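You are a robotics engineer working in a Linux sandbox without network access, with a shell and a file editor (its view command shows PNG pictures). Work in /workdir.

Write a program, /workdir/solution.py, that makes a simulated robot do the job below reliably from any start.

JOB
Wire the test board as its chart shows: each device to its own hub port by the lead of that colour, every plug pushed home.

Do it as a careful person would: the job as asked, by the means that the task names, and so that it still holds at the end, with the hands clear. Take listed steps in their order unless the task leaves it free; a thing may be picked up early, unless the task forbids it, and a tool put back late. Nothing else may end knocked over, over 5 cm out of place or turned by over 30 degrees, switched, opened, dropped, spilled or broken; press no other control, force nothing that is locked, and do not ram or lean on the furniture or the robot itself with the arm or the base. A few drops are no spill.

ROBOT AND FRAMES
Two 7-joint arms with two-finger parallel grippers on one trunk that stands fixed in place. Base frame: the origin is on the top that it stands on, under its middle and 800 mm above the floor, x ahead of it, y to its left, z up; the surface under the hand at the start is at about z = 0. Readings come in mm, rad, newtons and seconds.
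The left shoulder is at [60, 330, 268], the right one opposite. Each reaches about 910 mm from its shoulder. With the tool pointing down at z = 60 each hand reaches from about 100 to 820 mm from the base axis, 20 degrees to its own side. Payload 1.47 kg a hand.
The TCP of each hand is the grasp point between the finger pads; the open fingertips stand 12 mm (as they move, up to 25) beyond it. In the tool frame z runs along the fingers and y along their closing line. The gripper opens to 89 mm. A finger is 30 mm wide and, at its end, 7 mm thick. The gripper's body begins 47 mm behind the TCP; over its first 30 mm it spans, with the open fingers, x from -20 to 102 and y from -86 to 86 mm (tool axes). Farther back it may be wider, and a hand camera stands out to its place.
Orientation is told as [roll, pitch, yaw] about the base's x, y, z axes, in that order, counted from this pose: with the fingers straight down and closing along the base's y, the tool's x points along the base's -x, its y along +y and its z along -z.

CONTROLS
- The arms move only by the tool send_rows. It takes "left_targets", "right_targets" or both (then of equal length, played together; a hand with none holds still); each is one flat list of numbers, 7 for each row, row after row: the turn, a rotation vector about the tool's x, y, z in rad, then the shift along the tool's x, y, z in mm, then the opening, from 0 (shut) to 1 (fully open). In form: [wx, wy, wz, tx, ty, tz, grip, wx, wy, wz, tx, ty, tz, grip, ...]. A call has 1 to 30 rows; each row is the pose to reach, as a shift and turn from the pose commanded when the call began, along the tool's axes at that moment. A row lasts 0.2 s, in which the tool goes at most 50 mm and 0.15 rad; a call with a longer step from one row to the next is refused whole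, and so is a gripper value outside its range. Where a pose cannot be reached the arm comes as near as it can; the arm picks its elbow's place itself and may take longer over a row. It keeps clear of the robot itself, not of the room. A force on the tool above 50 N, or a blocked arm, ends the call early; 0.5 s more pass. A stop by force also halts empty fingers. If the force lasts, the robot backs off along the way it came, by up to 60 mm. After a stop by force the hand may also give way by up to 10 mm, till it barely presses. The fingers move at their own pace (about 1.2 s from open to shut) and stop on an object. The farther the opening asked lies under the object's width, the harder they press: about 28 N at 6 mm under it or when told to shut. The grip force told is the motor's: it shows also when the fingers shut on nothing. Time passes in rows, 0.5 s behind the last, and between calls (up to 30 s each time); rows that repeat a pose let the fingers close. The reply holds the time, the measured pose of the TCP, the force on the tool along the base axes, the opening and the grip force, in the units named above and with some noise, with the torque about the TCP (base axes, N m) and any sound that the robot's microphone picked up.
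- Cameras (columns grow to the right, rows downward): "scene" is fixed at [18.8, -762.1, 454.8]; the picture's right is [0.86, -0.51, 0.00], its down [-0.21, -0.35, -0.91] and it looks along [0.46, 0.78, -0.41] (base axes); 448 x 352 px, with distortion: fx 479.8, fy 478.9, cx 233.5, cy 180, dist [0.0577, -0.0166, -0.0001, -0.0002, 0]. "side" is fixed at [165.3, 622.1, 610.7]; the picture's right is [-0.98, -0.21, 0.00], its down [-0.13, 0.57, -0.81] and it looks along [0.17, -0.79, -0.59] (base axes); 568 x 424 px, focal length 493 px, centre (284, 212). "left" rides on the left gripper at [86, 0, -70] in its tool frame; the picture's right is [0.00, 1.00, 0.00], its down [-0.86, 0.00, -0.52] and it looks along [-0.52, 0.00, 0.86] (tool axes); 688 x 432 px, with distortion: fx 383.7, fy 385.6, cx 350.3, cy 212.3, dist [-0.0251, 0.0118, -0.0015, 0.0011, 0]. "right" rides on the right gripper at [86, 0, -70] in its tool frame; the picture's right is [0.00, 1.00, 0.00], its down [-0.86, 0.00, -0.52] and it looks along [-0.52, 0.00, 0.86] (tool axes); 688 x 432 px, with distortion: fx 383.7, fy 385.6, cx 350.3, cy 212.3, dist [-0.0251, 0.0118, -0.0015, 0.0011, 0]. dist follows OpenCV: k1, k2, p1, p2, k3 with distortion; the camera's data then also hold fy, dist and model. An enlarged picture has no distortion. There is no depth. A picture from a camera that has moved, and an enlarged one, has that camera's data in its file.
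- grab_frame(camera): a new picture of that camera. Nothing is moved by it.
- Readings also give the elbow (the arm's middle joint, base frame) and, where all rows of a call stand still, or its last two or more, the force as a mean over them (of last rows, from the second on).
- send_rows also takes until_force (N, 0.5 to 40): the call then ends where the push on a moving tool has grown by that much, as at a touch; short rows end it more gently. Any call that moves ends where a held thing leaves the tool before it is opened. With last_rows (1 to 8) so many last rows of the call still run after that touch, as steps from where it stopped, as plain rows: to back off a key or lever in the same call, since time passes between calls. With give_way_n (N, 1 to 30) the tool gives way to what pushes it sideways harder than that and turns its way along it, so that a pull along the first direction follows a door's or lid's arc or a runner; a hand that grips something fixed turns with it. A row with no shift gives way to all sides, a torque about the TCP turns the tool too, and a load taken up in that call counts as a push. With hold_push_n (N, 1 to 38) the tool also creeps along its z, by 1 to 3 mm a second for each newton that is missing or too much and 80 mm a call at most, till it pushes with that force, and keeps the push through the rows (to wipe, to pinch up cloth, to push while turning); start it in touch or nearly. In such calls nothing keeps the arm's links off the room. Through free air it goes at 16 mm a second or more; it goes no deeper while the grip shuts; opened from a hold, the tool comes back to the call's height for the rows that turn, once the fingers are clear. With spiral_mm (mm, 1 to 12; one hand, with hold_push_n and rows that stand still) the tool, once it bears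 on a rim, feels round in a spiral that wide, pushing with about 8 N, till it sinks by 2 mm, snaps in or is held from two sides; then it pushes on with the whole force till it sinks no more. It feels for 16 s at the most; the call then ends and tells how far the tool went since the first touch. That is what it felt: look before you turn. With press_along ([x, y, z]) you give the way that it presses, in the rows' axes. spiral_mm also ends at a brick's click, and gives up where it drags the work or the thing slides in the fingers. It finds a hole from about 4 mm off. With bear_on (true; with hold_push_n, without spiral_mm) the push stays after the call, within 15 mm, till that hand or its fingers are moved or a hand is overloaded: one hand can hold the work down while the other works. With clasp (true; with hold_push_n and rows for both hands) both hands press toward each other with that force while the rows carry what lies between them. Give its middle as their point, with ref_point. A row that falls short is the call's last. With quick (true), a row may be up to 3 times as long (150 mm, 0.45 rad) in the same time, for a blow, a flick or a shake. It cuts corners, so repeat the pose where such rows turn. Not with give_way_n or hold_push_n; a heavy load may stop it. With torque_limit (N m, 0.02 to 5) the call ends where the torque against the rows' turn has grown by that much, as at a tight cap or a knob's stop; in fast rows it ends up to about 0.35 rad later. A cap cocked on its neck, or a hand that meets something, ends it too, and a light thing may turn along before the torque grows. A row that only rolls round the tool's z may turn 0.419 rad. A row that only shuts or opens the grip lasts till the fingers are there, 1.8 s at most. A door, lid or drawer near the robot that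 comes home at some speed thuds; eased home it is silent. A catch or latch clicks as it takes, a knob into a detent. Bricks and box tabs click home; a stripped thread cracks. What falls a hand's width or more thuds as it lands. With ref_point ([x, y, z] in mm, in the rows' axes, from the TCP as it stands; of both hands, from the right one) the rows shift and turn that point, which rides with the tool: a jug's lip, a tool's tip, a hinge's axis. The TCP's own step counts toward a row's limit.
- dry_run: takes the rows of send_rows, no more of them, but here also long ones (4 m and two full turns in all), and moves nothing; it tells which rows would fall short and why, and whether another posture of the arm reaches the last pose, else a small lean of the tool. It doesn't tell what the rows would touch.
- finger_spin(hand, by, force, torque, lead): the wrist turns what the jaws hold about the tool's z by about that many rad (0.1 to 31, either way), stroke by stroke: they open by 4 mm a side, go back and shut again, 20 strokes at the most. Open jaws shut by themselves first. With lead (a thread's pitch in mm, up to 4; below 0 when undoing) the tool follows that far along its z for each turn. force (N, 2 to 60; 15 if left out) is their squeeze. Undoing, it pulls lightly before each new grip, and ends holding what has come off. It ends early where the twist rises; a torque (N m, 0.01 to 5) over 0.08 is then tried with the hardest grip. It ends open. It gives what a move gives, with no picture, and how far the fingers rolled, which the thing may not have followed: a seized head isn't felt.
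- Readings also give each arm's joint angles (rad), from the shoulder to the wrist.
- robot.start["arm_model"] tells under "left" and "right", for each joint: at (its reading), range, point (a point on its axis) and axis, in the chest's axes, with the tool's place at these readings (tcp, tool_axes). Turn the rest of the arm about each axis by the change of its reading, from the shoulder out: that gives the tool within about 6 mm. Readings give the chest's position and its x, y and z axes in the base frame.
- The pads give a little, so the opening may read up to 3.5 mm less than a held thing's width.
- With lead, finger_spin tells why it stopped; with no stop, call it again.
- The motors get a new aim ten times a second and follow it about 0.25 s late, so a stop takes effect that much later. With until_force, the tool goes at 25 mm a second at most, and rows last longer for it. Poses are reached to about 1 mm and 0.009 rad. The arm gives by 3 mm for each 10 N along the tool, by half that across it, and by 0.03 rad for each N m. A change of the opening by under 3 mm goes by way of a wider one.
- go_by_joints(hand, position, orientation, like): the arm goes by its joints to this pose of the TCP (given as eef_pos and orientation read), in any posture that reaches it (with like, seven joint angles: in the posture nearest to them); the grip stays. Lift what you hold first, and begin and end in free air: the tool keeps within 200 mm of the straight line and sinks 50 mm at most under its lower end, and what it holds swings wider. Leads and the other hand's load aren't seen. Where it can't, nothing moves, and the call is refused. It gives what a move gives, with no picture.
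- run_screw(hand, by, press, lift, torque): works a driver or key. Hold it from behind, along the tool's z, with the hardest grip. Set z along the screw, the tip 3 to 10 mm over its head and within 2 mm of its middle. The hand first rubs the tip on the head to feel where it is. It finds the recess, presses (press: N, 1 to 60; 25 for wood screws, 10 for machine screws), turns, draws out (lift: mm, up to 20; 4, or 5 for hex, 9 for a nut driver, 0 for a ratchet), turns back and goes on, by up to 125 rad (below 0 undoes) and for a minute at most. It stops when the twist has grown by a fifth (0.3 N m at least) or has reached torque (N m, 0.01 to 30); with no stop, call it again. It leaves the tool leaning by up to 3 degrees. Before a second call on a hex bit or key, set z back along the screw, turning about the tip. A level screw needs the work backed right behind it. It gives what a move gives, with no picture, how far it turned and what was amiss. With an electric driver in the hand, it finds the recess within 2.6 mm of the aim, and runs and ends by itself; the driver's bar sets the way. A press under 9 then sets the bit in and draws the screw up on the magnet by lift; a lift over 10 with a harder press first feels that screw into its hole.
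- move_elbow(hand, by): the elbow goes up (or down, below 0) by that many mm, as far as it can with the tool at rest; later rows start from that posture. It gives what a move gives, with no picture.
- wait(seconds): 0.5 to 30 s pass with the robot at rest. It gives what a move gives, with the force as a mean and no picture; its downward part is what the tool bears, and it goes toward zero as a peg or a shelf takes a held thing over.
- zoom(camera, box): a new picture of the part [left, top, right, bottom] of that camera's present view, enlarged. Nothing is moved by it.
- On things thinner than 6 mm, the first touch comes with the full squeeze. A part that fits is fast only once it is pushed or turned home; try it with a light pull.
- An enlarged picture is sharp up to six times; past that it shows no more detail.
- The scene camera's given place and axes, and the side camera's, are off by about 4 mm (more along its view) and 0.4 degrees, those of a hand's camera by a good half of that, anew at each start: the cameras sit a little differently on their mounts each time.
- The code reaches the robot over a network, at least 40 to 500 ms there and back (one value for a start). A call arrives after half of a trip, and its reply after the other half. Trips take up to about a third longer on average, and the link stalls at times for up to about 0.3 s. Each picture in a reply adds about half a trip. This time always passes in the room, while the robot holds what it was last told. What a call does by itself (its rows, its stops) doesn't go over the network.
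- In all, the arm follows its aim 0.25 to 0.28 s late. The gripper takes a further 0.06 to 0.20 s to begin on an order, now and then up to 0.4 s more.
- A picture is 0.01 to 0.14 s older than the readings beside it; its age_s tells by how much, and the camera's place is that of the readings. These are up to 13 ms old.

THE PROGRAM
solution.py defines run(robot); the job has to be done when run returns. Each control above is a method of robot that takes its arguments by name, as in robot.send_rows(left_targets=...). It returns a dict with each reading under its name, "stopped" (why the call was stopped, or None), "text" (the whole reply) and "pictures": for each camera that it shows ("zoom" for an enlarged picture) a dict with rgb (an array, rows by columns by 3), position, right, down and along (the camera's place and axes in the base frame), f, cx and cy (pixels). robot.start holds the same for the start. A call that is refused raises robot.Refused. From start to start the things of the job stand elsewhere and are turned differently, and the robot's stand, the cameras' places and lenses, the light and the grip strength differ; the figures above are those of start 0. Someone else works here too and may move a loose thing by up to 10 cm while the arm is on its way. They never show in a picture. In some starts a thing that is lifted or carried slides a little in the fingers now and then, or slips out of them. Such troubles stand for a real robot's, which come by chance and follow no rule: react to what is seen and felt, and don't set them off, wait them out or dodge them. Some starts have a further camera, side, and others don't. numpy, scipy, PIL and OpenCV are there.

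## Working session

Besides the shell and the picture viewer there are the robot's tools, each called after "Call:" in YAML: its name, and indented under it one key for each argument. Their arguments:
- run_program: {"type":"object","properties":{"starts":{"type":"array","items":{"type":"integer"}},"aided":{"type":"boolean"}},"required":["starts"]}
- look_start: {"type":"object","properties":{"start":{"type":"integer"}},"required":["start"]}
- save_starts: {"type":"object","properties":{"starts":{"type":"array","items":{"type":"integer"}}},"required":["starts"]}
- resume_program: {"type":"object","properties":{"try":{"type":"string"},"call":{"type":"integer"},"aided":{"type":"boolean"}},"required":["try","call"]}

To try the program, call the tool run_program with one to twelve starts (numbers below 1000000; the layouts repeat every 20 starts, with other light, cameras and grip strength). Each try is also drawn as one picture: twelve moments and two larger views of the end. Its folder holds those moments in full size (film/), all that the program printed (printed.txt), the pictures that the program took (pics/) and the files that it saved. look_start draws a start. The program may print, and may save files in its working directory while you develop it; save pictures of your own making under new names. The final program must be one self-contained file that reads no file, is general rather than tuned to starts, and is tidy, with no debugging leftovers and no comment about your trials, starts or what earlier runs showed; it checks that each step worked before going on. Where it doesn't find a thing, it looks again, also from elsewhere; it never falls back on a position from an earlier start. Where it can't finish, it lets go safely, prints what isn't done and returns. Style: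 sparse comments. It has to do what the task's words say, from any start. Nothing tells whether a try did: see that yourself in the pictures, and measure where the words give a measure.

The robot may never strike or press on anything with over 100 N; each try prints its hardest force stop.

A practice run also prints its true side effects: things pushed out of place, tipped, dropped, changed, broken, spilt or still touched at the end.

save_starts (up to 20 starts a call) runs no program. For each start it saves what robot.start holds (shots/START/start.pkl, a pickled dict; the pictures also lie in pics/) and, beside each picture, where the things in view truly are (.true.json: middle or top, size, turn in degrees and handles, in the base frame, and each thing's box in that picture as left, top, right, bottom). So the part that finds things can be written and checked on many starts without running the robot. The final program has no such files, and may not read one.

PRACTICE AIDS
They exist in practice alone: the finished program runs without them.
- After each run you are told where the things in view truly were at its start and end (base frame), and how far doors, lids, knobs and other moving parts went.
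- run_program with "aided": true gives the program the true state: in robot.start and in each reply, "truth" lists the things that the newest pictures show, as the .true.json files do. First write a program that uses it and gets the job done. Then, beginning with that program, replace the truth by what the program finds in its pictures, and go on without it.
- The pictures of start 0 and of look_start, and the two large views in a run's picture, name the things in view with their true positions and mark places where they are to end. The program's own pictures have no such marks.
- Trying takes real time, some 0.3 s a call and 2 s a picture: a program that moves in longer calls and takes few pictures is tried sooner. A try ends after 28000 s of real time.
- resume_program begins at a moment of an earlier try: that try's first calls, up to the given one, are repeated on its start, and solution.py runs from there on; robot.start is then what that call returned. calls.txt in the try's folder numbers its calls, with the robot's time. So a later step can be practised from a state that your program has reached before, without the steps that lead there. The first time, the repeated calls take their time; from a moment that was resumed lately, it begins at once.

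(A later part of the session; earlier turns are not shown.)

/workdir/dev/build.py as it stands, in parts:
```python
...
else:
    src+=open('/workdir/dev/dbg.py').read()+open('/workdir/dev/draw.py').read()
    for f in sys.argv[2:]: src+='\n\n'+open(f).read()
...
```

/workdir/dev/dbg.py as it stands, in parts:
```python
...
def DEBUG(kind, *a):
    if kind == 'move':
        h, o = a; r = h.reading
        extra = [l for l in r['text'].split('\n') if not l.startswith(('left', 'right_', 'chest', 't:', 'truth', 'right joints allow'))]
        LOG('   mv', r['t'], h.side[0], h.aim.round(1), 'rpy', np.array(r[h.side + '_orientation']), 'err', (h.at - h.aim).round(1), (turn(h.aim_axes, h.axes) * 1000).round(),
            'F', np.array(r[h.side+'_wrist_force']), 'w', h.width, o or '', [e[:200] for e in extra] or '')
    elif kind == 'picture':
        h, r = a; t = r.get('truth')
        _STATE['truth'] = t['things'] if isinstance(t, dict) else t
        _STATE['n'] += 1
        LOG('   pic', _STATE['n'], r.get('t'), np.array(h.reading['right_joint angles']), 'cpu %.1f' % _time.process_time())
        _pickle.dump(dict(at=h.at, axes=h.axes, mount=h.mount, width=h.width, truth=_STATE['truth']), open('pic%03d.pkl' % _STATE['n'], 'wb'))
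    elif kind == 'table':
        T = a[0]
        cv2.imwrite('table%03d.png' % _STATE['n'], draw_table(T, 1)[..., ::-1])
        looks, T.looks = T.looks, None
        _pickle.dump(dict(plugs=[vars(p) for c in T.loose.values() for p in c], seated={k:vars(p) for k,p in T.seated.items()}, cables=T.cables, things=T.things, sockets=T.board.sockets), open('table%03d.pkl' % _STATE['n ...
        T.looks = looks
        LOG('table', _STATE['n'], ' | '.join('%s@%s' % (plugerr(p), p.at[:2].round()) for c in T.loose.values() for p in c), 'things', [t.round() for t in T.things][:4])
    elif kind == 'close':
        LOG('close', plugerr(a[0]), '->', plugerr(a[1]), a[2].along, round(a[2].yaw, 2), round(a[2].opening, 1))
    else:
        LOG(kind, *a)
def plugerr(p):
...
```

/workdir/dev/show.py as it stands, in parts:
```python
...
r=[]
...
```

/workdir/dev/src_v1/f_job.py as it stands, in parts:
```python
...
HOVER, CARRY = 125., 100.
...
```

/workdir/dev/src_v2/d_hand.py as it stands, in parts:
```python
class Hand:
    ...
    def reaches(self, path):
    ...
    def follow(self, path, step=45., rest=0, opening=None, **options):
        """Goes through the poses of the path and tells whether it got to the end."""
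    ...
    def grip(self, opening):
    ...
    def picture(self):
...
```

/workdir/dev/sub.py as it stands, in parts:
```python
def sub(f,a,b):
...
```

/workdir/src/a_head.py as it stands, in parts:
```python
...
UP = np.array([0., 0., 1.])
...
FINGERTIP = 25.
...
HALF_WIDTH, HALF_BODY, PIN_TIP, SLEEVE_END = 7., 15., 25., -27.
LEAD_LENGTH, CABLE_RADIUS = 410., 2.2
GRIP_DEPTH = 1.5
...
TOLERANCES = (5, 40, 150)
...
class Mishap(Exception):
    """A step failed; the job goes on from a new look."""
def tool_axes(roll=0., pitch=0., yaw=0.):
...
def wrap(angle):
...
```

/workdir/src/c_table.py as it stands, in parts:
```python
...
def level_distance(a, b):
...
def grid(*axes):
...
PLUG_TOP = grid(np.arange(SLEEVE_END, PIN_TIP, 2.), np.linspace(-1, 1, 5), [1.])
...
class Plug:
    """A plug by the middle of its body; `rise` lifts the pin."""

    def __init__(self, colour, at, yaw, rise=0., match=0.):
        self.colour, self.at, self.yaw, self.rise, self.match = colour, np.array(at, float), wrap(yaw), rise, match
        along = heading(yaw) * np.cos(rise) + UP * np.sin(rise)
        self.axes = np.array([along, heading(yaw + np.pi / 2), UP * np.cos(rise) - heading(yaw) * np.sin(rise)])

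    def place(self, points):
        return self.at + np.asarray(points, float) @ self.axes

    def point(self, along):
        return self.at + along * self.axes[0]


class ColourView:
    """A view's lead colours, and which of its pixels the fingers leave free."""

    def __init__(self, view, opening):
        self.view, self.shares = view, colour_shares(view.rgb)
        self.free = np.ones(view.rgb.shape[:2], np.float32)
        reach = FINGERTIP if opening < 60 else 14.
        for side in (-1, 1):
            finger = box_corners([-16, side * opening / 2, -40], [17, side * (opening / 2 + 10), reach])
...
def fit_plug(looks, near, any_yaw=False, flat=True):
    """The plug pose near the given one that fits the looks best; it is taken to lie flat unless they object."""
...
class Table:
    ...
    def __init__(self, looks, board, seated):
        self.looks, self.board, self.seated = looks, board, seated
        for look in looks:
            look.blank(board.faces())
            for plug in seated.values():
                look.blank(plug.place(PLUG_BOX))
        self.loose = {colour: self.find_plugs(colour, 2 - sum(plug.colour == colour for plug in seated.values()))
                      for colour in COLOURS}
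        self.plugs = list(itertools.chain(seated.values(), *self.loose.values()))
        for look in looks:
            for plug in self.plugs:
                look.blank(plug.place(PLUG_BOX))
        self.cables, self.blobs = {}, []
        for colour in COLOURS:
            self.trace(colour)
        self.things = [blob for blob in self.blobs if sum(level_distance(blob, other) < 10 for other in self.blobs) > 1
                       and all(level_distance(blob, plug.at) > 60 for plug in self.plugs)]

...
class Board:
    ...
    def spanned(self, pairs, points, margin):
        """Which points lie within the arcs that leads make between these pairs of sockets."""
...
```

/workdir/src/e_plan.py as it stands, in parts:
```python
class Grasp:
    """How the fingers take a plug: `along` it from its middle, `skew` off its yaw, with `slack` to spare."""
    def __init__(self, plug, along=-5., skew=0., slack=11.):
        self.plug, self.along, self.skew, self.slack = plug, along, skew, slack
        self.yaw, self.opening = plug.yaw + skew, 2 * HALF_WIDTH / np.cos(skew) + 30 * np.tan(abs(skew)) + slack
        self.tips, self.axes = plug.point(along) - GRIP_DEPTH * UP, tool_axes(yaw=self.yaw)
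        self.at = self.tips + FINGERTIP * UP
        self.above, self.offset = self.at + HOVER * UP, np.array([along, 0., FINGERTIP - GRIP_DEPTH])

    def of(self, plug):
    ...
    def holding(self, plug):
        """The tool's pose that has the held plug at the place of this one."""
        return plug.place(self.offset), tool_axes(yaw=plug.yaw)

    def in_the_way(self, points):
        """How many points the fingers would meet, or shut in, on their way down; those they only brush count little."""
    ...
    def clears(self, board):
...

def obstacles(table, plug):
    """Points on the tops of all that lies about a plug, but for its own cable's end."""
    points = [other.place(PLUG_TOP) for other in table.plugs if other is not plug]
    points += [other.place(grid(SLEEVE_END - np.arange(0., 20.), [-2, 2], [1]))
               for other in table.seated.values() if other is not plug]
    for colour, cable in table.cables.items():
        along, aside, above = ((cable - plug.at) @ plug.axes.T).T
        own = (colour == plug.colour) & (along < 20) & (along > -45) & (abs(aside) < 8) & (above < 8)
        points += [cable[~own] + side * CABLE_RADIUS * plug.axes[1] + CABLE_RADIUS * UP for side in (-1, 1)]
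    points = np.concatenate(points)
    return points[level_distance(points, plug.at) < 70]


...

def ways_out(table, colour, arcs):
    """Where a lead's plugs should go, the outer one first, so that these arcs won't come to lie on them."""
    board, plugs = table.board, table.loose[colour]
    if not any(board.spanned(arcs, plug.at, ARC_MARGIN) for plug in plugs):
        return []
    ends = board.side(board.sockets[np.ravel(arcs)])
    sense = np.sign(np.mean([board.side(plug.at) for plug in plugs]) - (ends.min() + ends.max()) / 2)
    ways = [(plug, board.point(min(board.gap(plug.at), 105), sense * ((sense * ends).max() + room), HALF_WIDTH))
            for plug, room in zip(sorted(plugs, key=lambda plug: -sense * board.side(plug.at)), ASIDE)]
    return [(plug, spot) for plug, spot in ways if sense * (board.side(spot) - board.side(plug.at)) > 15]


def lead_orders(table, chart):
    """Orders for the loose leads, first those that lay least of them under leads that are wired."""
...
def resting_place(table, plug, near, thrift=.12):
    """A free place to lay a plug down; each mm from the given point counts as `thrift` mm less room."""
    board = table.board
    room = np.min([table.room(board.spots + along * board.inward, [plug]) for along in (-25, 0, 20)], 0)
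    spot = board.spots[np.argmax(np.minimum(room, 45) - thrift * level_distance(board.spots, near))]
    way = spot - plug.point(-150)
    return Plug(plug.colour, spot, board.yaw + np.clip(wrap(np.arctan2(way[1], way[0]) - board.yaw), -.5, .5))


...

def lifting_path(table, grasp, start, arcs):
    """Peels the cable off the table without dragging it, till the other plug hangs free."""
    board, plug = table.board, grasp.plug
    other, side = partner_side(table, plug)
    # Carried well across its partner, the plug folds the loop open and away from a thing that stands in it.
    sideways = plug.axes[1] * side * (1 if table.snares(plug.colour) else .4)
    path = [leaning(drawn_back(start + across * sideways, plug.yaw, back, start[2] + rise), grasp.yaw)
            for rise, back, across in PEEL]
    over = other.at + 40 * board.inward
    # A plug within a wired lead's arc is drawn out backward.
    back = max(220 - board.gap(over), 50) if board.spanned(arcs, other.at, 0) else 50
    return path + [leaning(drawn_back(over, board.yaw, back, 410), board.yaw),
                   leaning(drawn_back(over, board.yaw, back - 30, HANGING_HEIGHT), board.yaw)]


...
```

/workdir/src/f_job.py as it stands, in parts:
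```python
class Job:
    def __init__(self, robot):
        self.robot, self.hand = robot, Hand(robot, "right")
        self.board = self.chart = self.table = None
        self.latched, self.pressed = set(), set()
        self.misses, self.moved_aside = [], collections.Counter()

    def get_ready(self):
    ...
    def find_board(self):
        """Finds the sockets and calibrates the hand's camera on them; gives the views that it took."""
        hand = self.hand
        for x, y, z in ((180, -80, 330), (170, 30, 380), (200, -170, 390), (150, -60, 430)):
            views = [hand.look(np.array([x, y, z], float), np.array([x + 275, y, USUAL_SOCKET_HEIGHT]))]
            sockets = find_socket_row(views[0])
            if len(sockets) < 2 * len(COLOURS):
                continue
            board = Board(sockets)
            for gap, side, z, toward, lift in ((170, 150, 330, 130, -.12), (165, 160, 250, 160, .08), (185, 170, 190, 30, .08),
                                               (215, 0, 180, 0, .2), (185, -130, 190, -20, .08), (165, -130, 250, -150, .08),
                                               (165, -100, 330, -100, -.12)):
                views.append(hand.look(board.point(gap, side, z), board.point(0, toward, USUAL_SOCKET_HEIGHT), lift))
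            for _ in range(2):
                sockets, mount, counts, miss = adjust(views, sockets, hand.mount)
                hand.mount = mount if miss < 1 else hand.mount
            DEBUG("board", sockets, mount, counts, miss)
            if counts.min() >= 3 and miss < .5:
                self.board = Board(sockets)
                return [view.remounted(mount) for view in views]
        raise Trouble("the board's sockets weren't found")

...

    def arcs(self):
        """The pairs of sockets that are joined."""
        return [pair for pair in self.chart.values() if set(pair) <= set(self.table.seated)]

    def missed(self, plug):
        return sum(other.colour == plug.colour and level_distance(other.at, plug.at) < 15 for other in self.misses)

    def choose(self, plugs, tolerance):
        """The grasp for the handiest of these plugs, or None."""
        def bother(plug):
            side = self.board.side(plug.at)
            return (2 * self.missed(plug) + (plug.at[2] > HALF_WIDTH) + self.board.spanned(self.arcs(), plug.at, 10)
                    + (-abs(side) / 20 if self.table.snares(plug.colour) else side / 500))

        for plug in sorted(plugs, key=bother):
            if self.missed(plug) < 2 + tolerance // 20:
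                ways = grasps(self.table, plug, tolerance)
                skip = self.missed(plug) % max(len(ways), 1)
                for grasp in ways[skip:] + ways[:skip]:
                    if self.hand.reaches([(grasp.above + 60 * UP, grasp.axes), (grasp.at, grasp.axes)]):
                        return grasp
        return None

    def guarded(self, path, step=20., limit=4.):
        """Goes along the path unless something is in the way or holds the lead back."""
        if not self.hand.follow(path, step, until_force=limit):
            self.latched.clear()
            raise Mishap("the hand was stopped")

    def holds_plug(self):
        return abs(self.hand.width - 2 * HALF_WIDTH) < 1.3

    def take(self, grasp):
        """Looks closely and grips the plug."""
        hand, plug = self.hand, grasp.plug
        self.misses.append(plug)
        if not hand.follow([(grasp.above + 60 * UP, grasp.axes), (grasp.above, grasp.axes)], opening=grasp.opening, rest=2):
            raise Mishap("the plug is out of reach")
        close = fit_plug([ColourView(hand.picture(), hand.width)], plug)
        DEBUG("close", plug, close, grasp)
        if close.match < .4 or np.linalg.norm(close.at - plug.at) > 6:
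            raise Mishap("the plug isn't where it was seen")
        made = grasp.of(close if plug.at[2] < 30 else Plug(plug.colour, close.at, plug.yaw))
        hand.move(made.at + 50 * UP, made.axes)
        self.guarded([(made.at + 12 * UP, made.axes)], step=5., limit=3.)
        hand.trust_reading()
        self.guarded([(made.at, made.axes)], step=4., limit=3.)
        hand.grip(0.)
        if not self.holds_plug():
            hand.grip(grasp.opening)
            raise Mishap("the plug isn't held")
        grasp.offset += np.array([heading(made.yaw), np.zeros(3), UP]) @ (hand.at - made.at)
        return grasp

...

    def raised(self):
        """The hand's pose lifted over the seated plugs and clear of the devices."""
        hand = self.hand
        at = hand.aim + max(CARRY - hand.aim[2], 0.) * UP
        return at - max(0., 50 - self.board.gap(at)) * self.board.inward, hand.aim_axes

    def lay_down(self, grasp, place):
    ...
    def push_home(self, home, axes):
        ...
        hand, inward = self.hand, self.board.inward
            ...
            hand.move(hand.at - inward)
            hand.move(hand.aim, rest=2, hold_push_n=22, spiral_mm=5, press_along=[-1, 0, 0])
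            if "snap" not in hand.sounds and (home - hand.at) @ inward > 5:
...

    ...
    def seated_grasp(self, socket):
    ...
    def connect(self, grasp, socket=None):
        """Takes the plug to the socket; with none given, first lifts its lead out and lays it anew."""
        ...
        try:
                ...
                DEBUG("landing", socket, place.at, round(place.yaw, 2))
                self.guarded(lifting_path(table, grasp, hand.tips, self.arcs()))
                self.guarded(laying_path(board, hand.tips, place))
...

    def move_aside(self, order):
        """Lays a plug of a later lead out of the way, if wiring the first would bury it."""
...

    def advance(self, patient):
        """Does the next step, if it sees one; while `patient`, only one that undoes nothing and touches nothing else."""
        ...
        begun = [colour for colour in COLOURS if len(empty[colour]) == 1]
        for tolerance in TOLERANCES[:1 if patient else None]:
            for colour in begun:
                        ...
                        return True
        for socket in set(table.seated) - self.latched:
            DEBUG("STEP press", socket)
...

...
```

```bash
cd /workdir && python3 dev/show.py v/a.png 3 0.66 $(ls runs/014_start129/table*.png | sed -n 5,13p) && python3 dev/show.py v/b.png 3 0.66 $(ls runs/014_start138/table*.png | sed -n '1p;4,14p'); grep -B6 -A3 MISHAP runs/014_start129/log.txt runs/014_start138/log.txt -h | cut -c1-330
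```

```text
   mv 398.6 r [268.3  40.1 125.5] rpy [0.   0.   0.26] err [-2.2 -1.  -2.1] [-2. -0.  2.] F [-0.8 -0.2 -0.4] w 24.7  
   pic 37 None [ 1.19 -0.   -0.13  2.37  0.    0.77 -2.34] cpu 38.3
close g 0.71 [-1 -1  0] -0 -> g 0.91 [0 0 0] 0 -5.0 0.26 25.0
   mv 400.2 r [268.9  40.5  80.5] rpy [0.   0.   0.27] err [-1.4 -1.  -0.3] [-0.  0.  0.] F [0.7 0.  0. ] w 24.7  
   mv 402.6 r [268.9  40.5  42.5] rpy [0.   0.   0.27] err [ 2.  -1.3  1.7] [-2. -0.  0.] F [-1.  -0.5  0. ] w 24.7 {'until_force': 3.0} 
   mv 404.6 r [268.9  40.5  30.5] rpy [0.   0.   0.27] err [-1.3  0.8  0.6] [-2. -0.  0.] F [0.5 0.2 0.2] w 24.7 {'until_force': 3.0} ["stopped in row 4 (right hand): the force on the tool changed by as much as was asked; the commanded pose now lies on the row's line, as far along as the tool got"]
MISHAP the hand was stopped
   mv 405.6 r [267.6  41.3  31.1] rpy [ 0.   -0.    0.27] err [0.1 0.1 0.1] [ 0. -2. -0.] F [-0.1  0.8 -0.5] w 24.7  
   mv 406.7 r [267.6  41.3  31.2] rpy [0.   0.   0.27] err [0.1 0.1 0.1] [-0.  1.  0.] F [-1.1  0.6  0.5] w 24.7  
   mv 408.5 r [267.7  41.4 101.2] rpy [-0.    0.    0.27] err [ 0.5 -1.2 -0.2] [ 5.  0. -2.] F [-0.8 -0.4 -0.4] w 24.7  
--
   mv 527.4 r [ 326.  -347.7  125.5] rpy [ 0.    0.   -1.76] err [ 0.4 -1.9  2.5] [-2.  2.  0.] F [ 0.3 -0.3  0. ] w 19.3  
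   pic 48 None [ 0.32 -0.63 -0.43  2.87 -0.32  0.89 -1.2 ] cpu 48.8
close y 0.90 [ 0 -1 -1] -177 -> y 0.93 [ 0 -1 -1] -180 -5.0 -1.76 19.0
   mv 528.8 r [ 325.6 -348.2   80.5] rpy [-0.01 -0.   -1.81] err [ 0.4 -2.3  0.6] [ 5. -2.  4.] F [-0.3 -0.6  0.1] w 19.3  
   mv 531.4 r [ 325.6 -348.2   42.5] rpy [ 0.    0.   -1.81] err [-2.7  1.  -1.6] [-0.  4.  1.] F [-0.2  0.5 -0.4] w 19.3 {'until_force': 3.0} 
   mv 532.6 r [ 325.6 -348.2   30.5] rpy [ 0.    0.   -1.81] err [-1.   0.6  8.3] [-1.  4.  1.] F [-0.4  0.2  0.9] w 19.3 {'until_force': 3.0} ["stopped in row 3 (right hand): the force on the tool changed by as much as was asked; the commanded pose now lies on the row's line, as far along as the tool got"]
MISHAP the hand was stopped
   mv 533.5 r [ 324.6 -347.6   38.8] rpy [ 0.    0.   -1.81] err [ 0.1 -0.1  0. ] [ 0. -0. -0.] F [0.  0.4 1.2] w 19.3  
   mv 534.7 r [ 324.6 -347.6   38.8] rpy [ 0.01 -0.   -1.81] err [0.1 0.  0.1] [-6. -8.  1.] F [-1.  -1.   0.9] w 24.1  
   mv 536.4 r [ 324.7 -347.6  108.8] rpy [ 0.01 -0.   -1.81] err [0.6 0.1 1.1] [-5. -4.  0.] F [ 0.1 -0.1  0.1] w 24.1  
--
   mv 550.9 r [ 352.6 -346.8  125.5] rpy [ 0.    0.   -1.22] err [-1.5 -3.9  0.7] [0. 0. 1.] F [ 0.9 -1.2  0.3] w 18.7  
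   pic 52 None [ 0.57 -0.58 -0.67  2.78 -0.45  0.89 -1.64] cpu 50.8
close y 0.89 [0 0 0] -179 -> y 0.92 [0 0 0] -180 -5.0 -1.22 19.0
   mv 552.3 r [ 353.1 -347.2   80.5] rpy [-0.01  0.   -1.23] err [ 1.2  0.1 -2.2] [ 6. -0. -0.] F [-0.4 -0.3  0.4] w 18.7  
   mv 554.6 r [ 353.1 -347.2   42.5] rpy [-0.    0.   -1.23] err [ 1.5 -0.3  1.3] [ 4. -0. -2.] F [-0.3 -0.4 -0.1] w 18.4 {'until_force': 3.0} 
   mv 555.9 r [ 353.1 -347.2   30.5] rpy [ 0.    0.   -1.23] err [ 0.8 -0.4  8.4] [-2.  0. -0.] F [ 0.2 -0.2  1.3] w 18.7 {'until_force': 3.0} ["stopped in row 3 (right hand): the force on the tool changed by as much as was asked; the commanded pose now lies on the row's line, as far along as the tool got"]
MISHAP the hand was stopped
   mv 556.8 r [ 353.9 -347.6   38.9] rpy [ 0.    0.   -1.23] err [-0.3  1.1  0.3] [-1.  0. -2.] F [0.5 0.1 0.3] w 18.1  
   mv 557.9 r [ 353.8 -347.    39. ] rpy [ 0.    0.   -1.23] err [0.1 0.6 0.5] [-1. -0.  1.] F [-0.2 -0.8  1.5] w 23.8  
   mv 559.5 r [ 353.8 -346.8  109.3] rpy [ 0.01  0.   -1.23] err [ 0.5 -0.  -1. ] [-2. -0.  0.] F [-0.5 -0.6  0.5] w 23.8  
--
   mv 572.8 r [ 324.9 -347.5  125.5] rpy [-0.    0.   -1.77] err [-2.   0.2 -1.5] [3. 0. 3.] F [ 0.4 -0.4 -0.2] w 18.5  
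   pic 56 None [ 0.51 -0.7  -0.63  2.86 -0.48  0.94 -1.06] cpu 52.7
close y 0.90 [ 0  0 -1] -178 -> y 0.92 [-1 -1 -1] 180 -5.0 -1.77 19.0
   mv 574.0 r [ 324.4 -348.2   80.5] rpy [-0.    0.   -1.82] err [ 0.4 -0.9  1.5] [4. 0. 3.] F [ 0.3 -0.1 -0.5] w 18.5  
   mv 576.3 r [ 324.4 -348.2   42.5] rpy [-0.    0.   -1.82] err [-0.7 -1.2  0.9] [2. 1. 3.] F [-0.2 -0.2 -0.5] w 18.5 {'until_force': 3.0} 
   mv 577.6 r [ 324.4 -348.2   30.5] rpy [ 0.    0.   -1.82] err [ 0.2 -0.8  8.2] [-0.  2.  3.] F [-0.2 -0.3 -0.3] w 18.5 {'until_force': 3.0} ["stopped in row 3 (right hand): the force on the tool changed by as much as was asked; the commanded pose now lies on the row's line, as far along as the tool got"]
MISHAP the hand was stopped
   mv 578.5 r [ 324.6 -349.    38.7] rpy [ 0.    0.   -1.82] err [ 0.  -0.1  0. ] [ 0.  0. -0.] F [0.9 0.  1. ] w 18.5  
   mv 579.6 r [ 324.6 -349.    38.7] rpy [ 0.    0.   -1.82] err [ 0.2 -0.1  0.4] [ 0.  0. -0.] F [-0.9  0.3  1.3] w 23.7  
   mv 581.3 r [ 324.7 -349.1  108.9] rpy [ 0.    0.   -1.82] err [-0.1 -0.  -1.2] [-2. -0.  0.] F [-0.7 -0.7  0.7] w 23.7  
```

View /workdir/v/a.png

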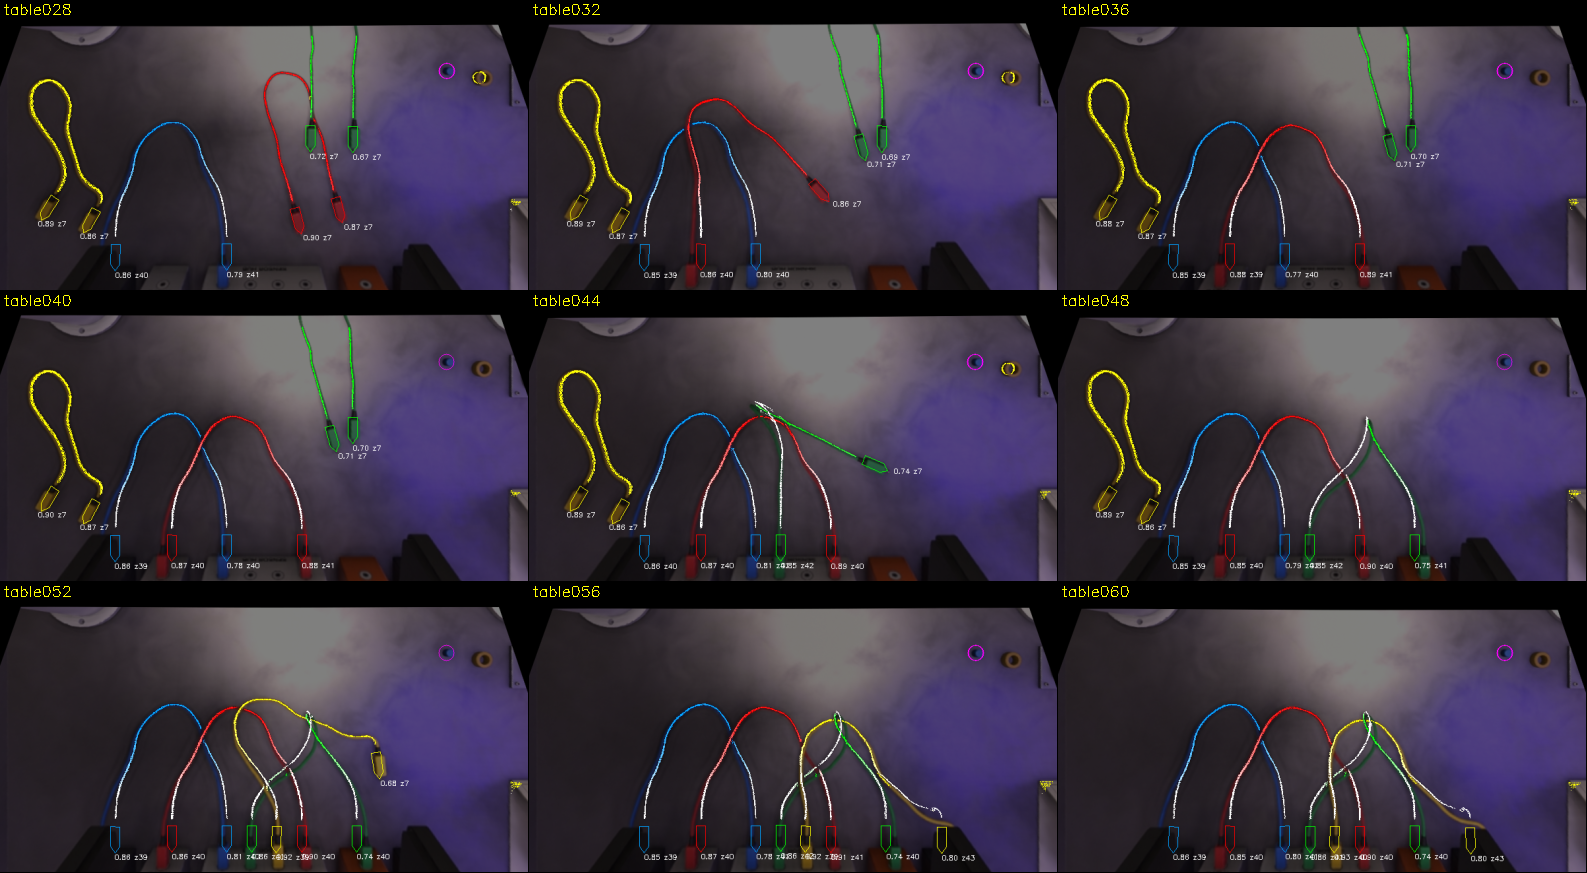

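View /workdir/v/b.png

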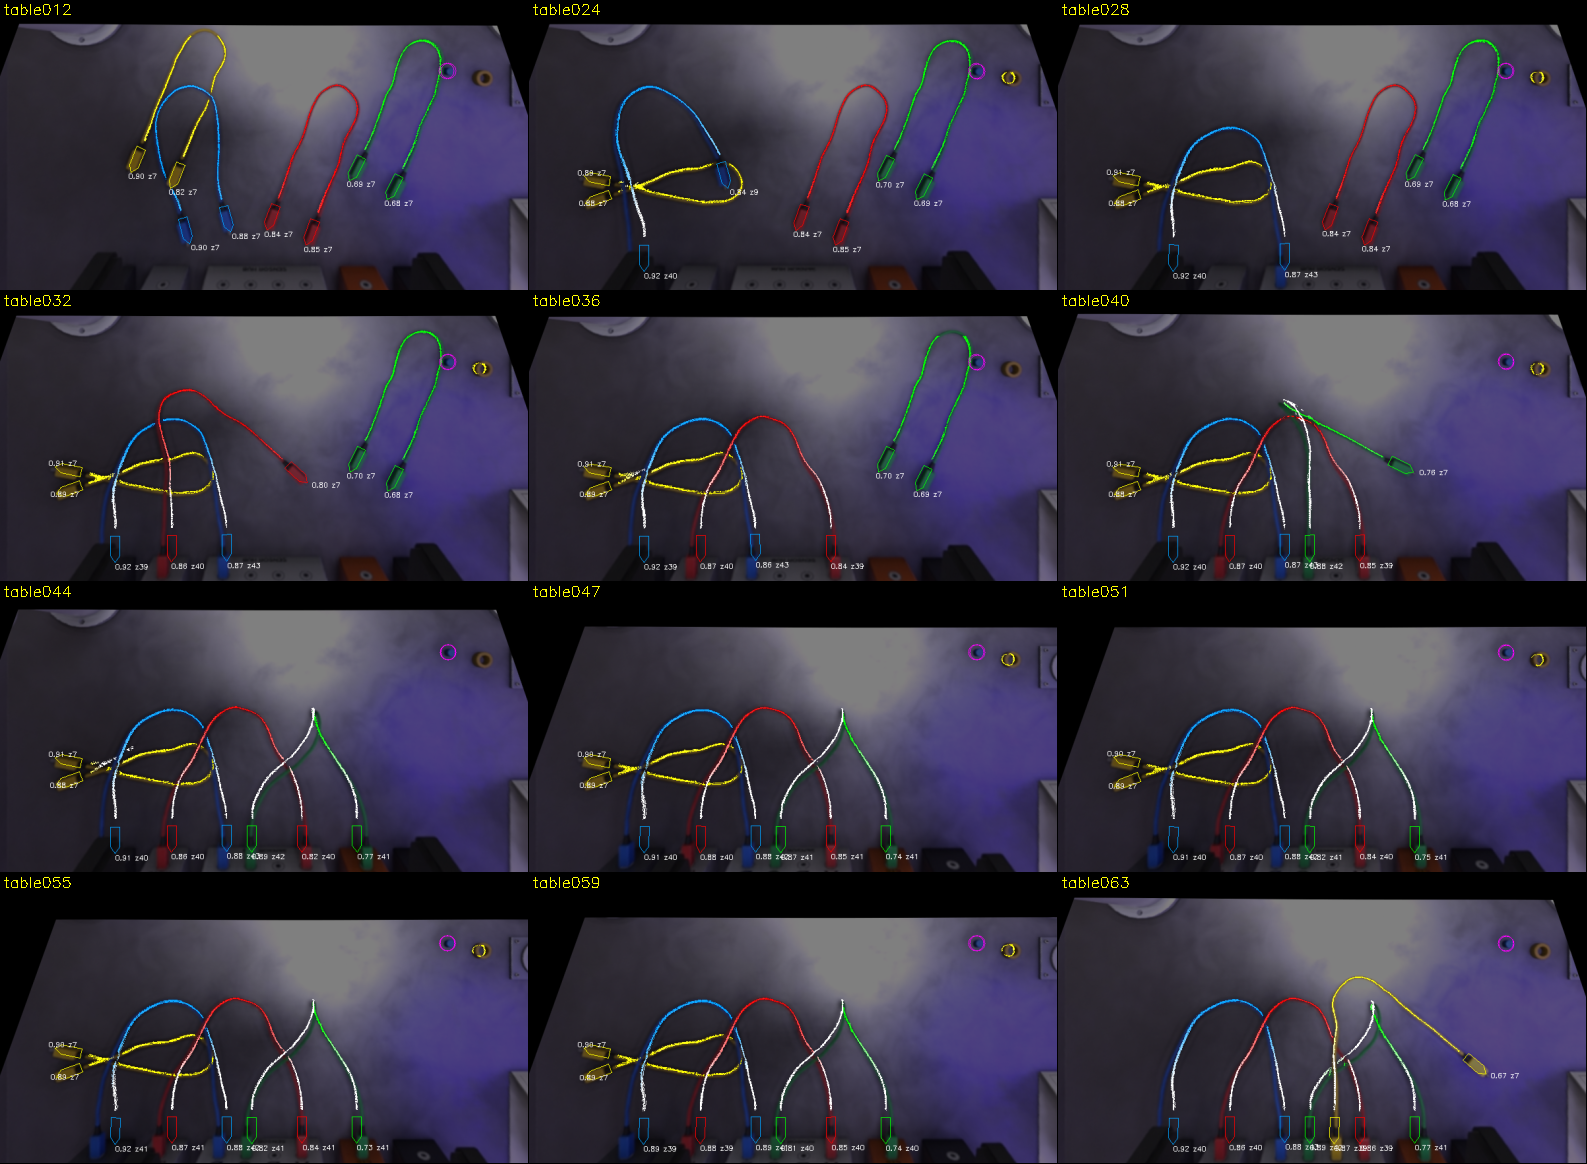

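```bash
cd /workdir && python3 dev/show.py v/a.png 3 0.66 $(ls runs/014_start138/table*.png | sed -n '1,3p') $(ls runs/013_start118/table*.png | sed -n '1,3p') $(ls runs/014_start134/table*.png | sed -n '1,3p') $(ls runs/014_start133/table*.png | sed -n '1,3p')
```

```text
(no output)
```

View /workdir/v/a.png

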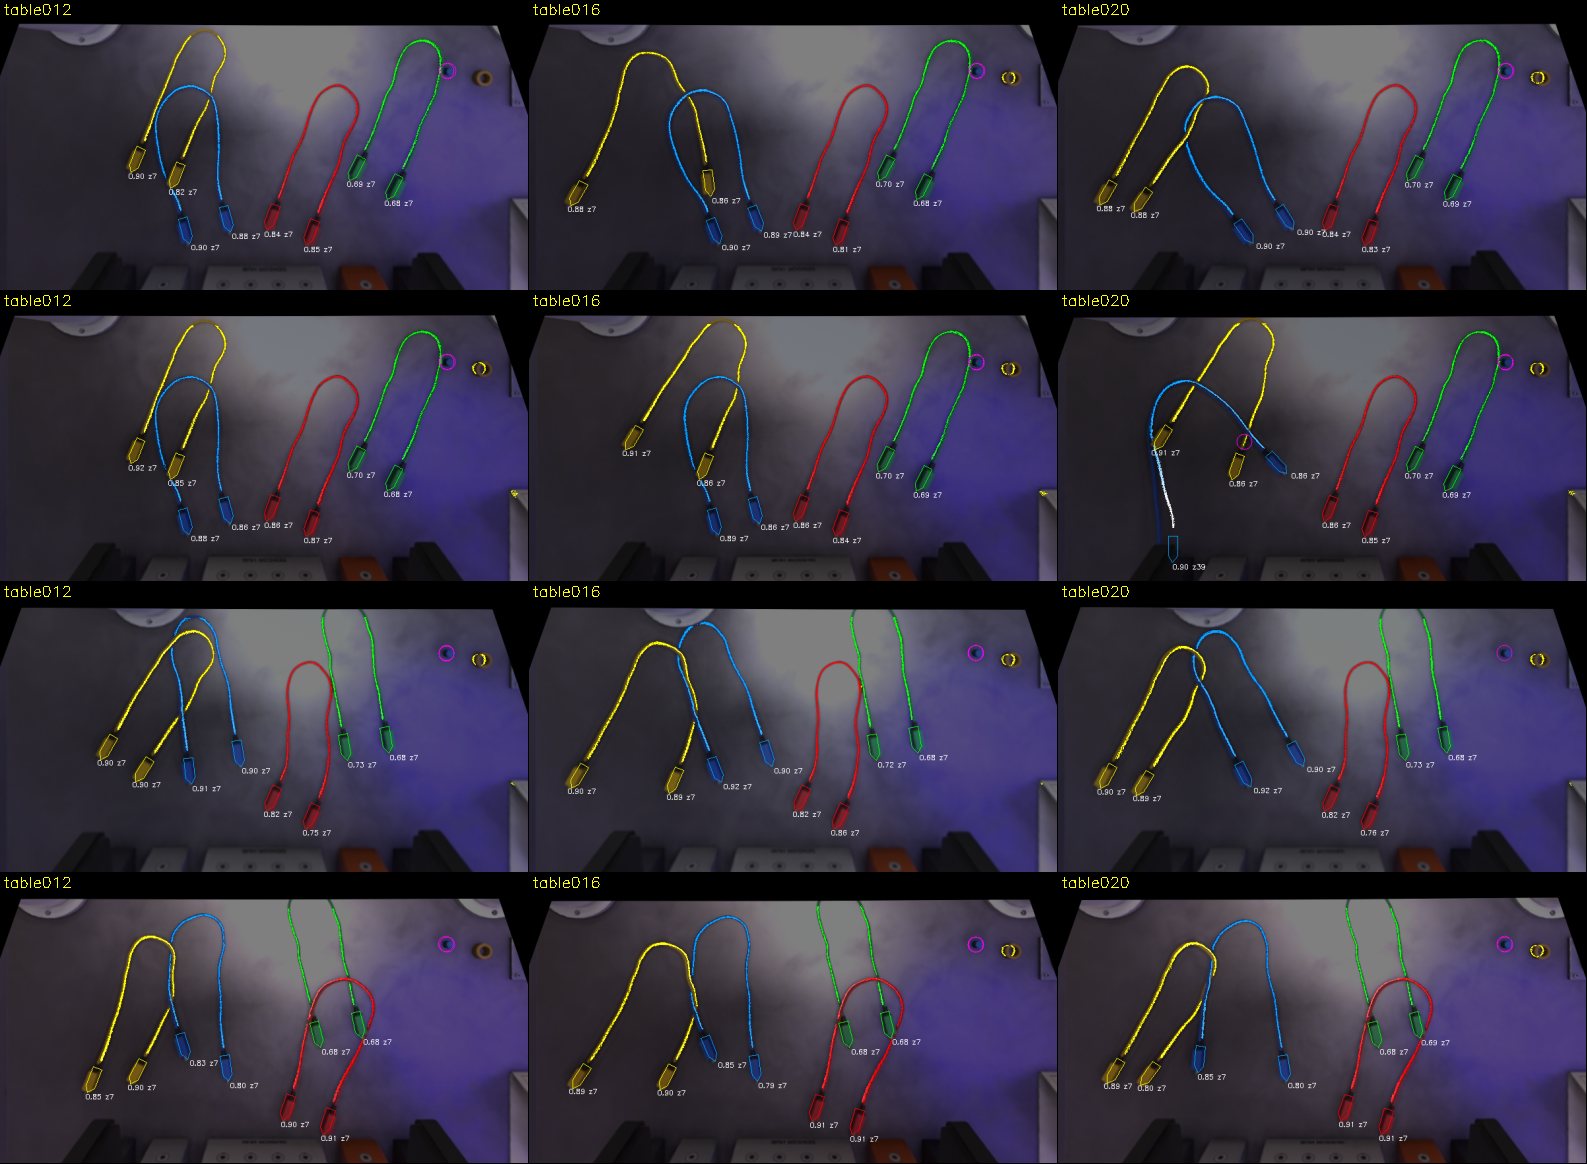

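```bash
cd /workdir && cp -r src dev/src_v3 && cat > /tmp/p1.py <<'EOF'
exec(open('/workdir/dev/sub.py').read())
sub('src/c_table.py','''    """A plug by the middle of its body; `rise` lifts the pin."""

''','''    """A plug by the middle of its body; `rise` lifts the pin."""
    width, behind = 2 * HALF_WIDTH, 0.

''')
sub('src/c_table.py','''class ColourView:''','''class CablePiece(Plug):
    """A piece of cable that stands in for the plug that it lies `behind`."""
    width = 2 * CABLE_RADIUS

    def __init__(self, plug, points):
        middle = points.mean(0) * [1, 1, 0] + GRIP_DEPTH * UP
        way = np.linalg.svd((points - middle)[:, :2], full_matrices=False)[2][0]
        way *= np.sign(way @ (plug.at - middle)[:2])
        super().__init__(plug.colour, middle, np.arctan2(way[1], way[0]))
        self.behind = level_distance(middle, plug.at)


class ColourView:''')
sub('src/c_table.py','''        self.looks, self.board, self.seated = looks, board, seated
''','''        self.looks, self.board, self.seated = looks, board, seated
        self.arcs = [(a, b) for a, b in itertools.combinations(seated, 2) if seated[a].colour == seated[b].colour]
''')
sub('src/e_plan.py','''        self.yaw, self.opening = plug.yaw + skew, 2 * HALF_WIDTH / np.cos(skew) + 30 * np.tan(abs(skew)) + slack
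''','''        self.yaw, self.opening = plug.yaw + skew, abs(plug.width / np.cos(skew)) + abs(30 * np.tan(skew)) + slack
''')
sub('src/e_plan.py','''        self.above, self.offset = self.at + HOVER * UP, np.array([along, 0., FINGERTIP - GRIP_DEPTH])
''','''        self.above, self.offset = self.at + HOVER * UP, np.array([along - plug.behind, 0., FINGERTIP - GRIP_DEPTH])
        self.reversed = np.cos(skew) < 0
''')
sub('src/e_plan.py','''        return plug.place(self.offset), tool_axes(yaw=plug.yaw)
''','''        # The wrist has more room to the right, so a reversed hand stops short of a half turn that way.
        return plug.place(self.offset), tool_axes(yaw=-2.5 if self.reversed else plug.yaw)
''')
s=open('src/e_plan.py').read()
a=s.index('def obstacles(');b=s.index('def ways_out(')
s=s[:a]+'''def hindrance(table, grasp):
    """How much is in a grasp's way; loose plugs weigh more than cables, and seated plugs and devices forbid it."""
    plug = grasp.plug
    if not grasp.clears(table.board) or any(grasp.in_the_way(other.place(PLUG_TOP)) for other in table.seated.values()):
        return np.inf
    points = [other.place(grid(SLEEVE_END - np.arange(0., 20.), [-2, 2], [1])) for other in table.seated.values()]
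    for colour, cable in table.cables.items():
        along, aside, above = ((cable - plug.at) @ plug.axes.T).T
        own = (colour == plug.colour) & (along < 20) & (along > -45) & (abs(aside) < 8) & (above < 8)
        points += [cable[~own] + side * CABLE_RADIUS * plug.axes[1] + CABLE_RADIUS * UP for side in (-1, 1)]
    plugs = sum(grasp.in_the_way(other.place(PLUG_TOP)) for other in table.plugs if other is not plug)
    return grasp.in_the_way(np.concatenate(points)) + 10 * plugs


def grasps(table, plug, tolerance):
    """Ways to take the plug with at most so much in their way, the best first."""
    toward_board, ways = np.sign(wrap(table.board.yaw - plug.yaw)), []
    for along, skew, slack in itertools.product((-5., -10.), (0., .17, .34), (11., 5.)):
        grasp = Grasp(plug, along, toward_board * skew, slack)
        count = hindrance(table, grasp)
        if count <= tolerance:
            ways.append((count + 2 * (along != -5) + 20 * skew + (slack != 11), grasp))
    return [grasp for _, grasp in sorted(ways, key=lambda way: way[0])]


def makeshift_grasps(table, colour, tolerance):
    """Holds that do to move a plug, though not to wire it: by an end or by its cable, either way round."""
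    cable, holds = table.cables[colour], []
    for plug in table.loose[colour]:
        holds += [(plug, along) for along in (4., 13., 20., -14., -22.)]
        for point in cable[::12]:
            if 50 < level_distance(point, plug.at) < 130 and point[2] < 12:
                holds.append((CablePiece(plug, cable[level_distance(cable, point) < 12]), 0.))
    ways = [Grasp(part, along, skew, 9.) for part, along in holds for skew in (0., -np.pi)]
    return sorted((grasp for grasp in ways if hindrance(table, grasp) <= tolerance),
                  key=lambda grasp: abs(grasp.offset[0]) + 30 * grasp.reversed)


'''+s[b:]
open('src/e_plan.py','w').write(s)
sub('src/e_plan.py','''    spot = board.spots[np.argmax(np.minimum(room, 45) - thrift * level_distance(board.spots, near))]
''','''    merit = np.minimum(room, 45) - 15 * board.spanned(table.arcs, board.spots, 0)
    spot = board.spots[np.argmax(merit - thrift * level_distance(board.spots, near))]
''')
sub('src/e_plan.py','def lifting_path(table, grasp, start, arcs):','def lifting_path(table, grasp, start):')
sub('src/e_plan.py','board.spanned(arcs, other.at, 0) else 50','board.spanned(table.arcs, other.at, 0) else 50')
f='src/f_job.py'
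sub(f,'''    def arcs(self):
        """The pairs of sockets that are joined."""
        return [pair for pair in self.chart.values() if set(pair) <= set(self.table.seated)]

''','')
s=open(f).read().replace('hand.tips, self.arcs()))','hand.tips))').replace('self.board.spanned(self.arcs(), plug.at, 10)','self.board.spanned(self.table.arcs, plug.at, 10)').replace('self.arcs()','table.arcs')
open(f,'w').write(s)
sub(f,'''        self.misses, self.moved_aside = [], collections.Counter()
''','''        self.misses, self.moved_aside, self.drawn_out = [], collections.Counter(), collections.Counter()
''')
sub(f,'''    def choose(self, plugs, tolerance):''','''    def in_reach(self, ways, attempt):
        """The first of these grasps that the hand reaches, or None; each attempt begins with another."""
        first = attempt % max(len(ways), 1)
        return next((grasp for grasp in ways[first:] + ways[:first]
                     if self.hand.reaches([(grasp.above + 60 * UP, grasp.axes), (grasp.at, grasp.axes)])), None)

    def choose(self, plugs, tolerance):''')
sub(f,'''                ways = grasps(self.table, plug, tolerance)
                skip = self.missed(plug) % max(len(ways), 1)
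                for grasp in ways[skip:] + ways[:skip]:
                    if self.hand.reaches([(grasp.above + 60 * UP, grasp.axes), (grasp.at, grasp.axes)]):
                        return grasp
''','''                grasp = self.in_reach(grasps(self.table, plug, tolerance), self.missed(plug))
                if grasp:
                    return grasp
''')
sub(f,'''        if not self.hand.follow(path, step, until_force=limit):
''','''        if not self.hand.follow(path, step, until_force=limit) and np.linalg.norm(self.hand.at - path[-1][0]) > 3.5:
''')
sub(f,'''    def holds_plug(self):
        return abs(self.hand.width - 2 * HALF_WIDTH) < 1.3

    def take(self, grasp):
        """Looks closely and grips the plug."""
        hand, plug = self.hand, grasp.plug
''','''    def holds(self, plug):
        return abs(self.hand.width - plug.width) < 1.3

    def look_closely(self, plug):
        close = fit_plug([ColourView(self.hand.picture(), self.hand.width)], plug)
        DEBUG("close", plug, close)
        if close.match < .4 or np.linalg.norm(close.at - plug.at) > 6:
            raise Mishap("the plug isn't where it was seen")
        return close if plug.at[2] < 30 else Plug(plug.colour, close.at, plug.yaw)

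    def take(self, grasp):
        hand, plug = self.hand, grasp.plug
        DEBUG("take", type(plug).__name__, grasp.at, round(grasp.yaw, 2), grasp.offset[0], round(grasp.opening, 1))
''')
sub(f,'''        close = fit_plug([ColourView(hand.picture(), hand.width)], plug)
        DEBUG("close", plug, close, grasp)
        if close.match < .4 or np.linalg.norm(close.at - plug.at) > 6:
            raise Mishap("the plug isn't where it was seen")
        made = grasp.of(close if plug.at[2] < 30 else Plug(plug.colour, close.at, plug.yaw))
''','''        made = grasp if plug.behind else grasp.of(self.look_closely(plug))
''')
sub(f,'''        if not self.holds_plug():
            hand.grip(grasp.opening)''','''        if not self.holds(plug):
            hand.grip(grasp.opening)''')
sub(f,'''        if not self.holds_plug():
            raise Mishap("the plug was lost")''','''        if not self.holds(grasp.plug):
            raise Mishap("the plug was lost")''')
sub(f,'''    def raised(self):
        """The hand's pose lifted over the seated plugs and clear of the devices."""
        hand = self.hand
        at = hand.aim + max(CARRY - hand.aim[2], 0.) * UP
''','''    def raised(self, more=0.):
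        """The hand's pose lifted over the seated plugs and clear of the devices."""
        hand = self.hand
        at = hand.aim + max(CARRY + more - hand.aim[2], 0.) * UP
''')
sub(f,'''        hand = self.hand
        at, axes = grasp.holding(place)
        if not hand.follow([self.raised(), (at + 60 * UP, axes)], step=20., until_force=7.):
''','''        hand, hanging = self.hand, grasp.plug.behind
        at, axes = grasp.holding(place)
        over = at + (60 + hanging) * UP + .6 * hanging * place.axes[0]
        if not hand.follow([self.raised(hanging), (over, axes)], step=20., until_force=7.):
''')
sub(f,'''    def advance(self, patient):''','''    def draw_out(self, colour, tolerance):
        """Lays a plug that can't be taken for wiring on a free place, by whatever hold there is."""
        attempt = self.drawn_out[colour]
        grasp = attempt < 5 and self.in_reach(makeshift_grasps(self.table, colour, tolerance), attempt ** 2)
        if grasp:
            DEBUG("STEP draw", colour, grasp.plug.at, round(grasp.offset[0]), grasp.reversed)
            self.drawn_out[colour] += 1
            near = grasp.plug.point(grasp.plug.behind)
            self.lay_down(self.take(grasp), resting_place(self.table, grasp.plug, near))
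        return bool(grasp)

    def advance(self, patient):''')
s=open(f).read()
a=s.index('''        for tolerance in TOLERANCES[:1 if patient''');b=s.index('''        for socket in set(table.seated) - self.latched:''')
s=s[:a]+'''        orders = [order for order in lead_orders(table, self.chart) if order]
        firsts = list(dict.fromkeys(order[0] for order in orders))
        for tolerance in TOLERANCES[:1 if patient else None]:
            for colour in (begun + firsts)[:1 if patient else None]:
                grasp = self.choose(table.loose[colour], tolerance)
                if grasp and colour in begun:
                    DEBUG("STEP second", colour, grasp.plug.at, empty[colour])
                    self.connect(grasp, empty[colour][0])
                elif grasp:
                    DEBUG("STEP first", next(order for order in orders if order[0] == colour), grasp.plug.at)
                    if not self.move_aside(next(order for order in orders if order[0] == colour)):
                        self.connect(grasp)
                if grasp or not patient and (self.draw_out(colour, tolerance) or self.begin_anew(colour)):
                    return True
'''+s[b:]
open(f,'w').write(s)
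sub(f,'''    def advance(self, patient):''','''    def begin_anew(self, colour):
        """Pulls a lead's one seated plug, to lay the other anew."""
        for socket, plug in self.table.seated.items():
            if plug.colour == colour and self.missed(plug) < 2:
                DEBUG("STEP unplug", socket)
                self.connect(self.seated_grasp(socket))
                return True
        return False

    def advance(self, patient):''')
sub(f,'hold_push_n=22','hold_push_n=15')
sub('dev/dbg.py',"plugerr(a[1]), a[2].along, round(a[2].yaw, 2), round(a[2].opening, 1))","plugerr(a[1]))")
EOF
python3 /tmp/p1.py && sed -n '/def draw_out/,/def undone/p' src/f_job.py && cat dev/t13.py | head -30 && python3 dev/build.py dev && grep -n "" runs/014_start136/calls.txt | sed -n '150,200p' | cut -c1-100 | grep grab
```

```text
    def draw_out(self, colour, tolerance):
        """Lays a plug that can't be taken for wiring on a free place, by whatever hold there is."""
        attempt = self.drawn_out[colour]
        grasp = attempt < 5 and self.in_reach(makeshift_grasps(self.table, colour, tolerance), attempt ** 2)
        if grasp:
            DEBUG("STEP draw", colour, grasp.plug.at, round(grasp.offset[0]), grasp.reversed)
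            self.drawn_out[colour] += 1
            near = grasp.plug.point(grasp.plug.behind)
            self.lay_down(self.take(grasp), resting_place(self.table, grasp.plug, near))
        return bool(grasp)

    def begin_anew(self, colour):
        """Pulls a lead's one seated plug, to lay the other anew."""
        for socket, plug in self.table.seated.items():
            if plug.colour == colour and self.missed(plug) < 2:
                DEBUG("STEP unplug", socket)
                self.connect(self.seated_grasp(socket))
                return True
        return False

    def advance(self, patient):
        """Does the next step, if it sees one; while `patient`, only one that undoes nothing and touches nothing else."""
        table = self.table
        empty = {colour: [socket for socket in pair if socket not in table.seated] for colour, pair in self.chart.items()}
        begun = [colour for colour in COLOURS if len(empty[colour]) == 1]
        orders = [order for order in lead_orders(table, self.chart) if order]
        firsts = list(dict.fromkeys(order[0] for order in orders))
        for tolerance in TOLERANCES[:1 if patient else None]:
            for colour in (begun + firsts)[:1 if patient else None]:
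                grasp = self.choose(table.loose[colour], tolerance)
                if grasp and colour in begun:
                    DEBUG("STEP second", colour, grasp.plug.at, empty[colour])
                    self.connect(grasp, empty[colour][0])
                elif grasp:
                    DEBUG("STEP first", next(order for order in orders if order[0] == colour), grasp.plug.at)
                    if not self.move_aside(next(order for order in orders if order[0] == colour)):
                        self.connect(grasp)
                if grasp or not patient and (self.draw_out(colour, tolerance) or self.begin_anew(colour)):
                    return True
        for socket in set(table.seated) - self.latched:
            DEBUG("STEP press", socket)
            self.press(socket)
            return True
        return False

    def wire(self):
        idle = 0
        for _ in range(45):
            self.survey(idle)
            if len(self.latched) == len(self.board.sockets):
                return
            try:
                idle = 0 if self.advance(patient=idle == 0) else idle + 1
            except (Mishap, self.robot.Refused) as mishap:
                DEBUG("MISHAP", mishap)
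                self.let_go()
            if idle > len(SURVEY_SHIFTS):
                raise Trouble("no plug that is left can be taken")
        raise Trouble("too many attempts failed")

    def undone(self):
exec(open('/workdir/dev/off.py').read())
CH={'red':(2,6),'yellow':(3,0),'green':(4,1),'blue':(5,7)}
def loadtable(f):
    d=pickle.load(open(f,'rb')); T=Table.__new__(Table); T.board=Board(d['sockets'])
    mk=lambda v: Plug(v['colour'],v['at'],v['yaw'],v['rise'],v['match'])
    T.seated={k:mk(v) for k,v in d['seated'].items()}; P=[mk(v) for v in d['plugs']]
    T.loose={c:[p for p in P if p.colour==c] for c in COLOURS}; T.plugs=list(T.seated.values())+P; T.cables=d['cables']; T.things=d['things']
    return T
if __name__=='__main__':
    T=loadtable('/workdir/runs/010_start2/table048.pkl')
    for p in T.loose['red']:
        print(p.at,p.yaw,[ (Grasp(p,a,0,s).in_the_way(obstacles(T,p)).sum()) for a in (-5,-10) for s in (11,5)], [len(grasps(T,p,t)) for t in TOLERANCES])
        o=obstacles(T,p); o=o[Grasp(p).in_the_way(o)]; print(((o-p.at)@p.axes.T)[::max(1,len(o)//8)])
1229 lines
151:151 397.7 s grab_frame
154:154 402.0 s grab_frame
157:157 407.7 s grab_frame
174:174 501.2 s grab_frame
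176:176 503.6 s grab_frame
178:178 506.1 s grab_frame
181:181 514.7 s grab_frame
195:195 545.1 s grab_frame
197:197 547.5 s grab_frame
199:199 549.7 s grab_frame
```

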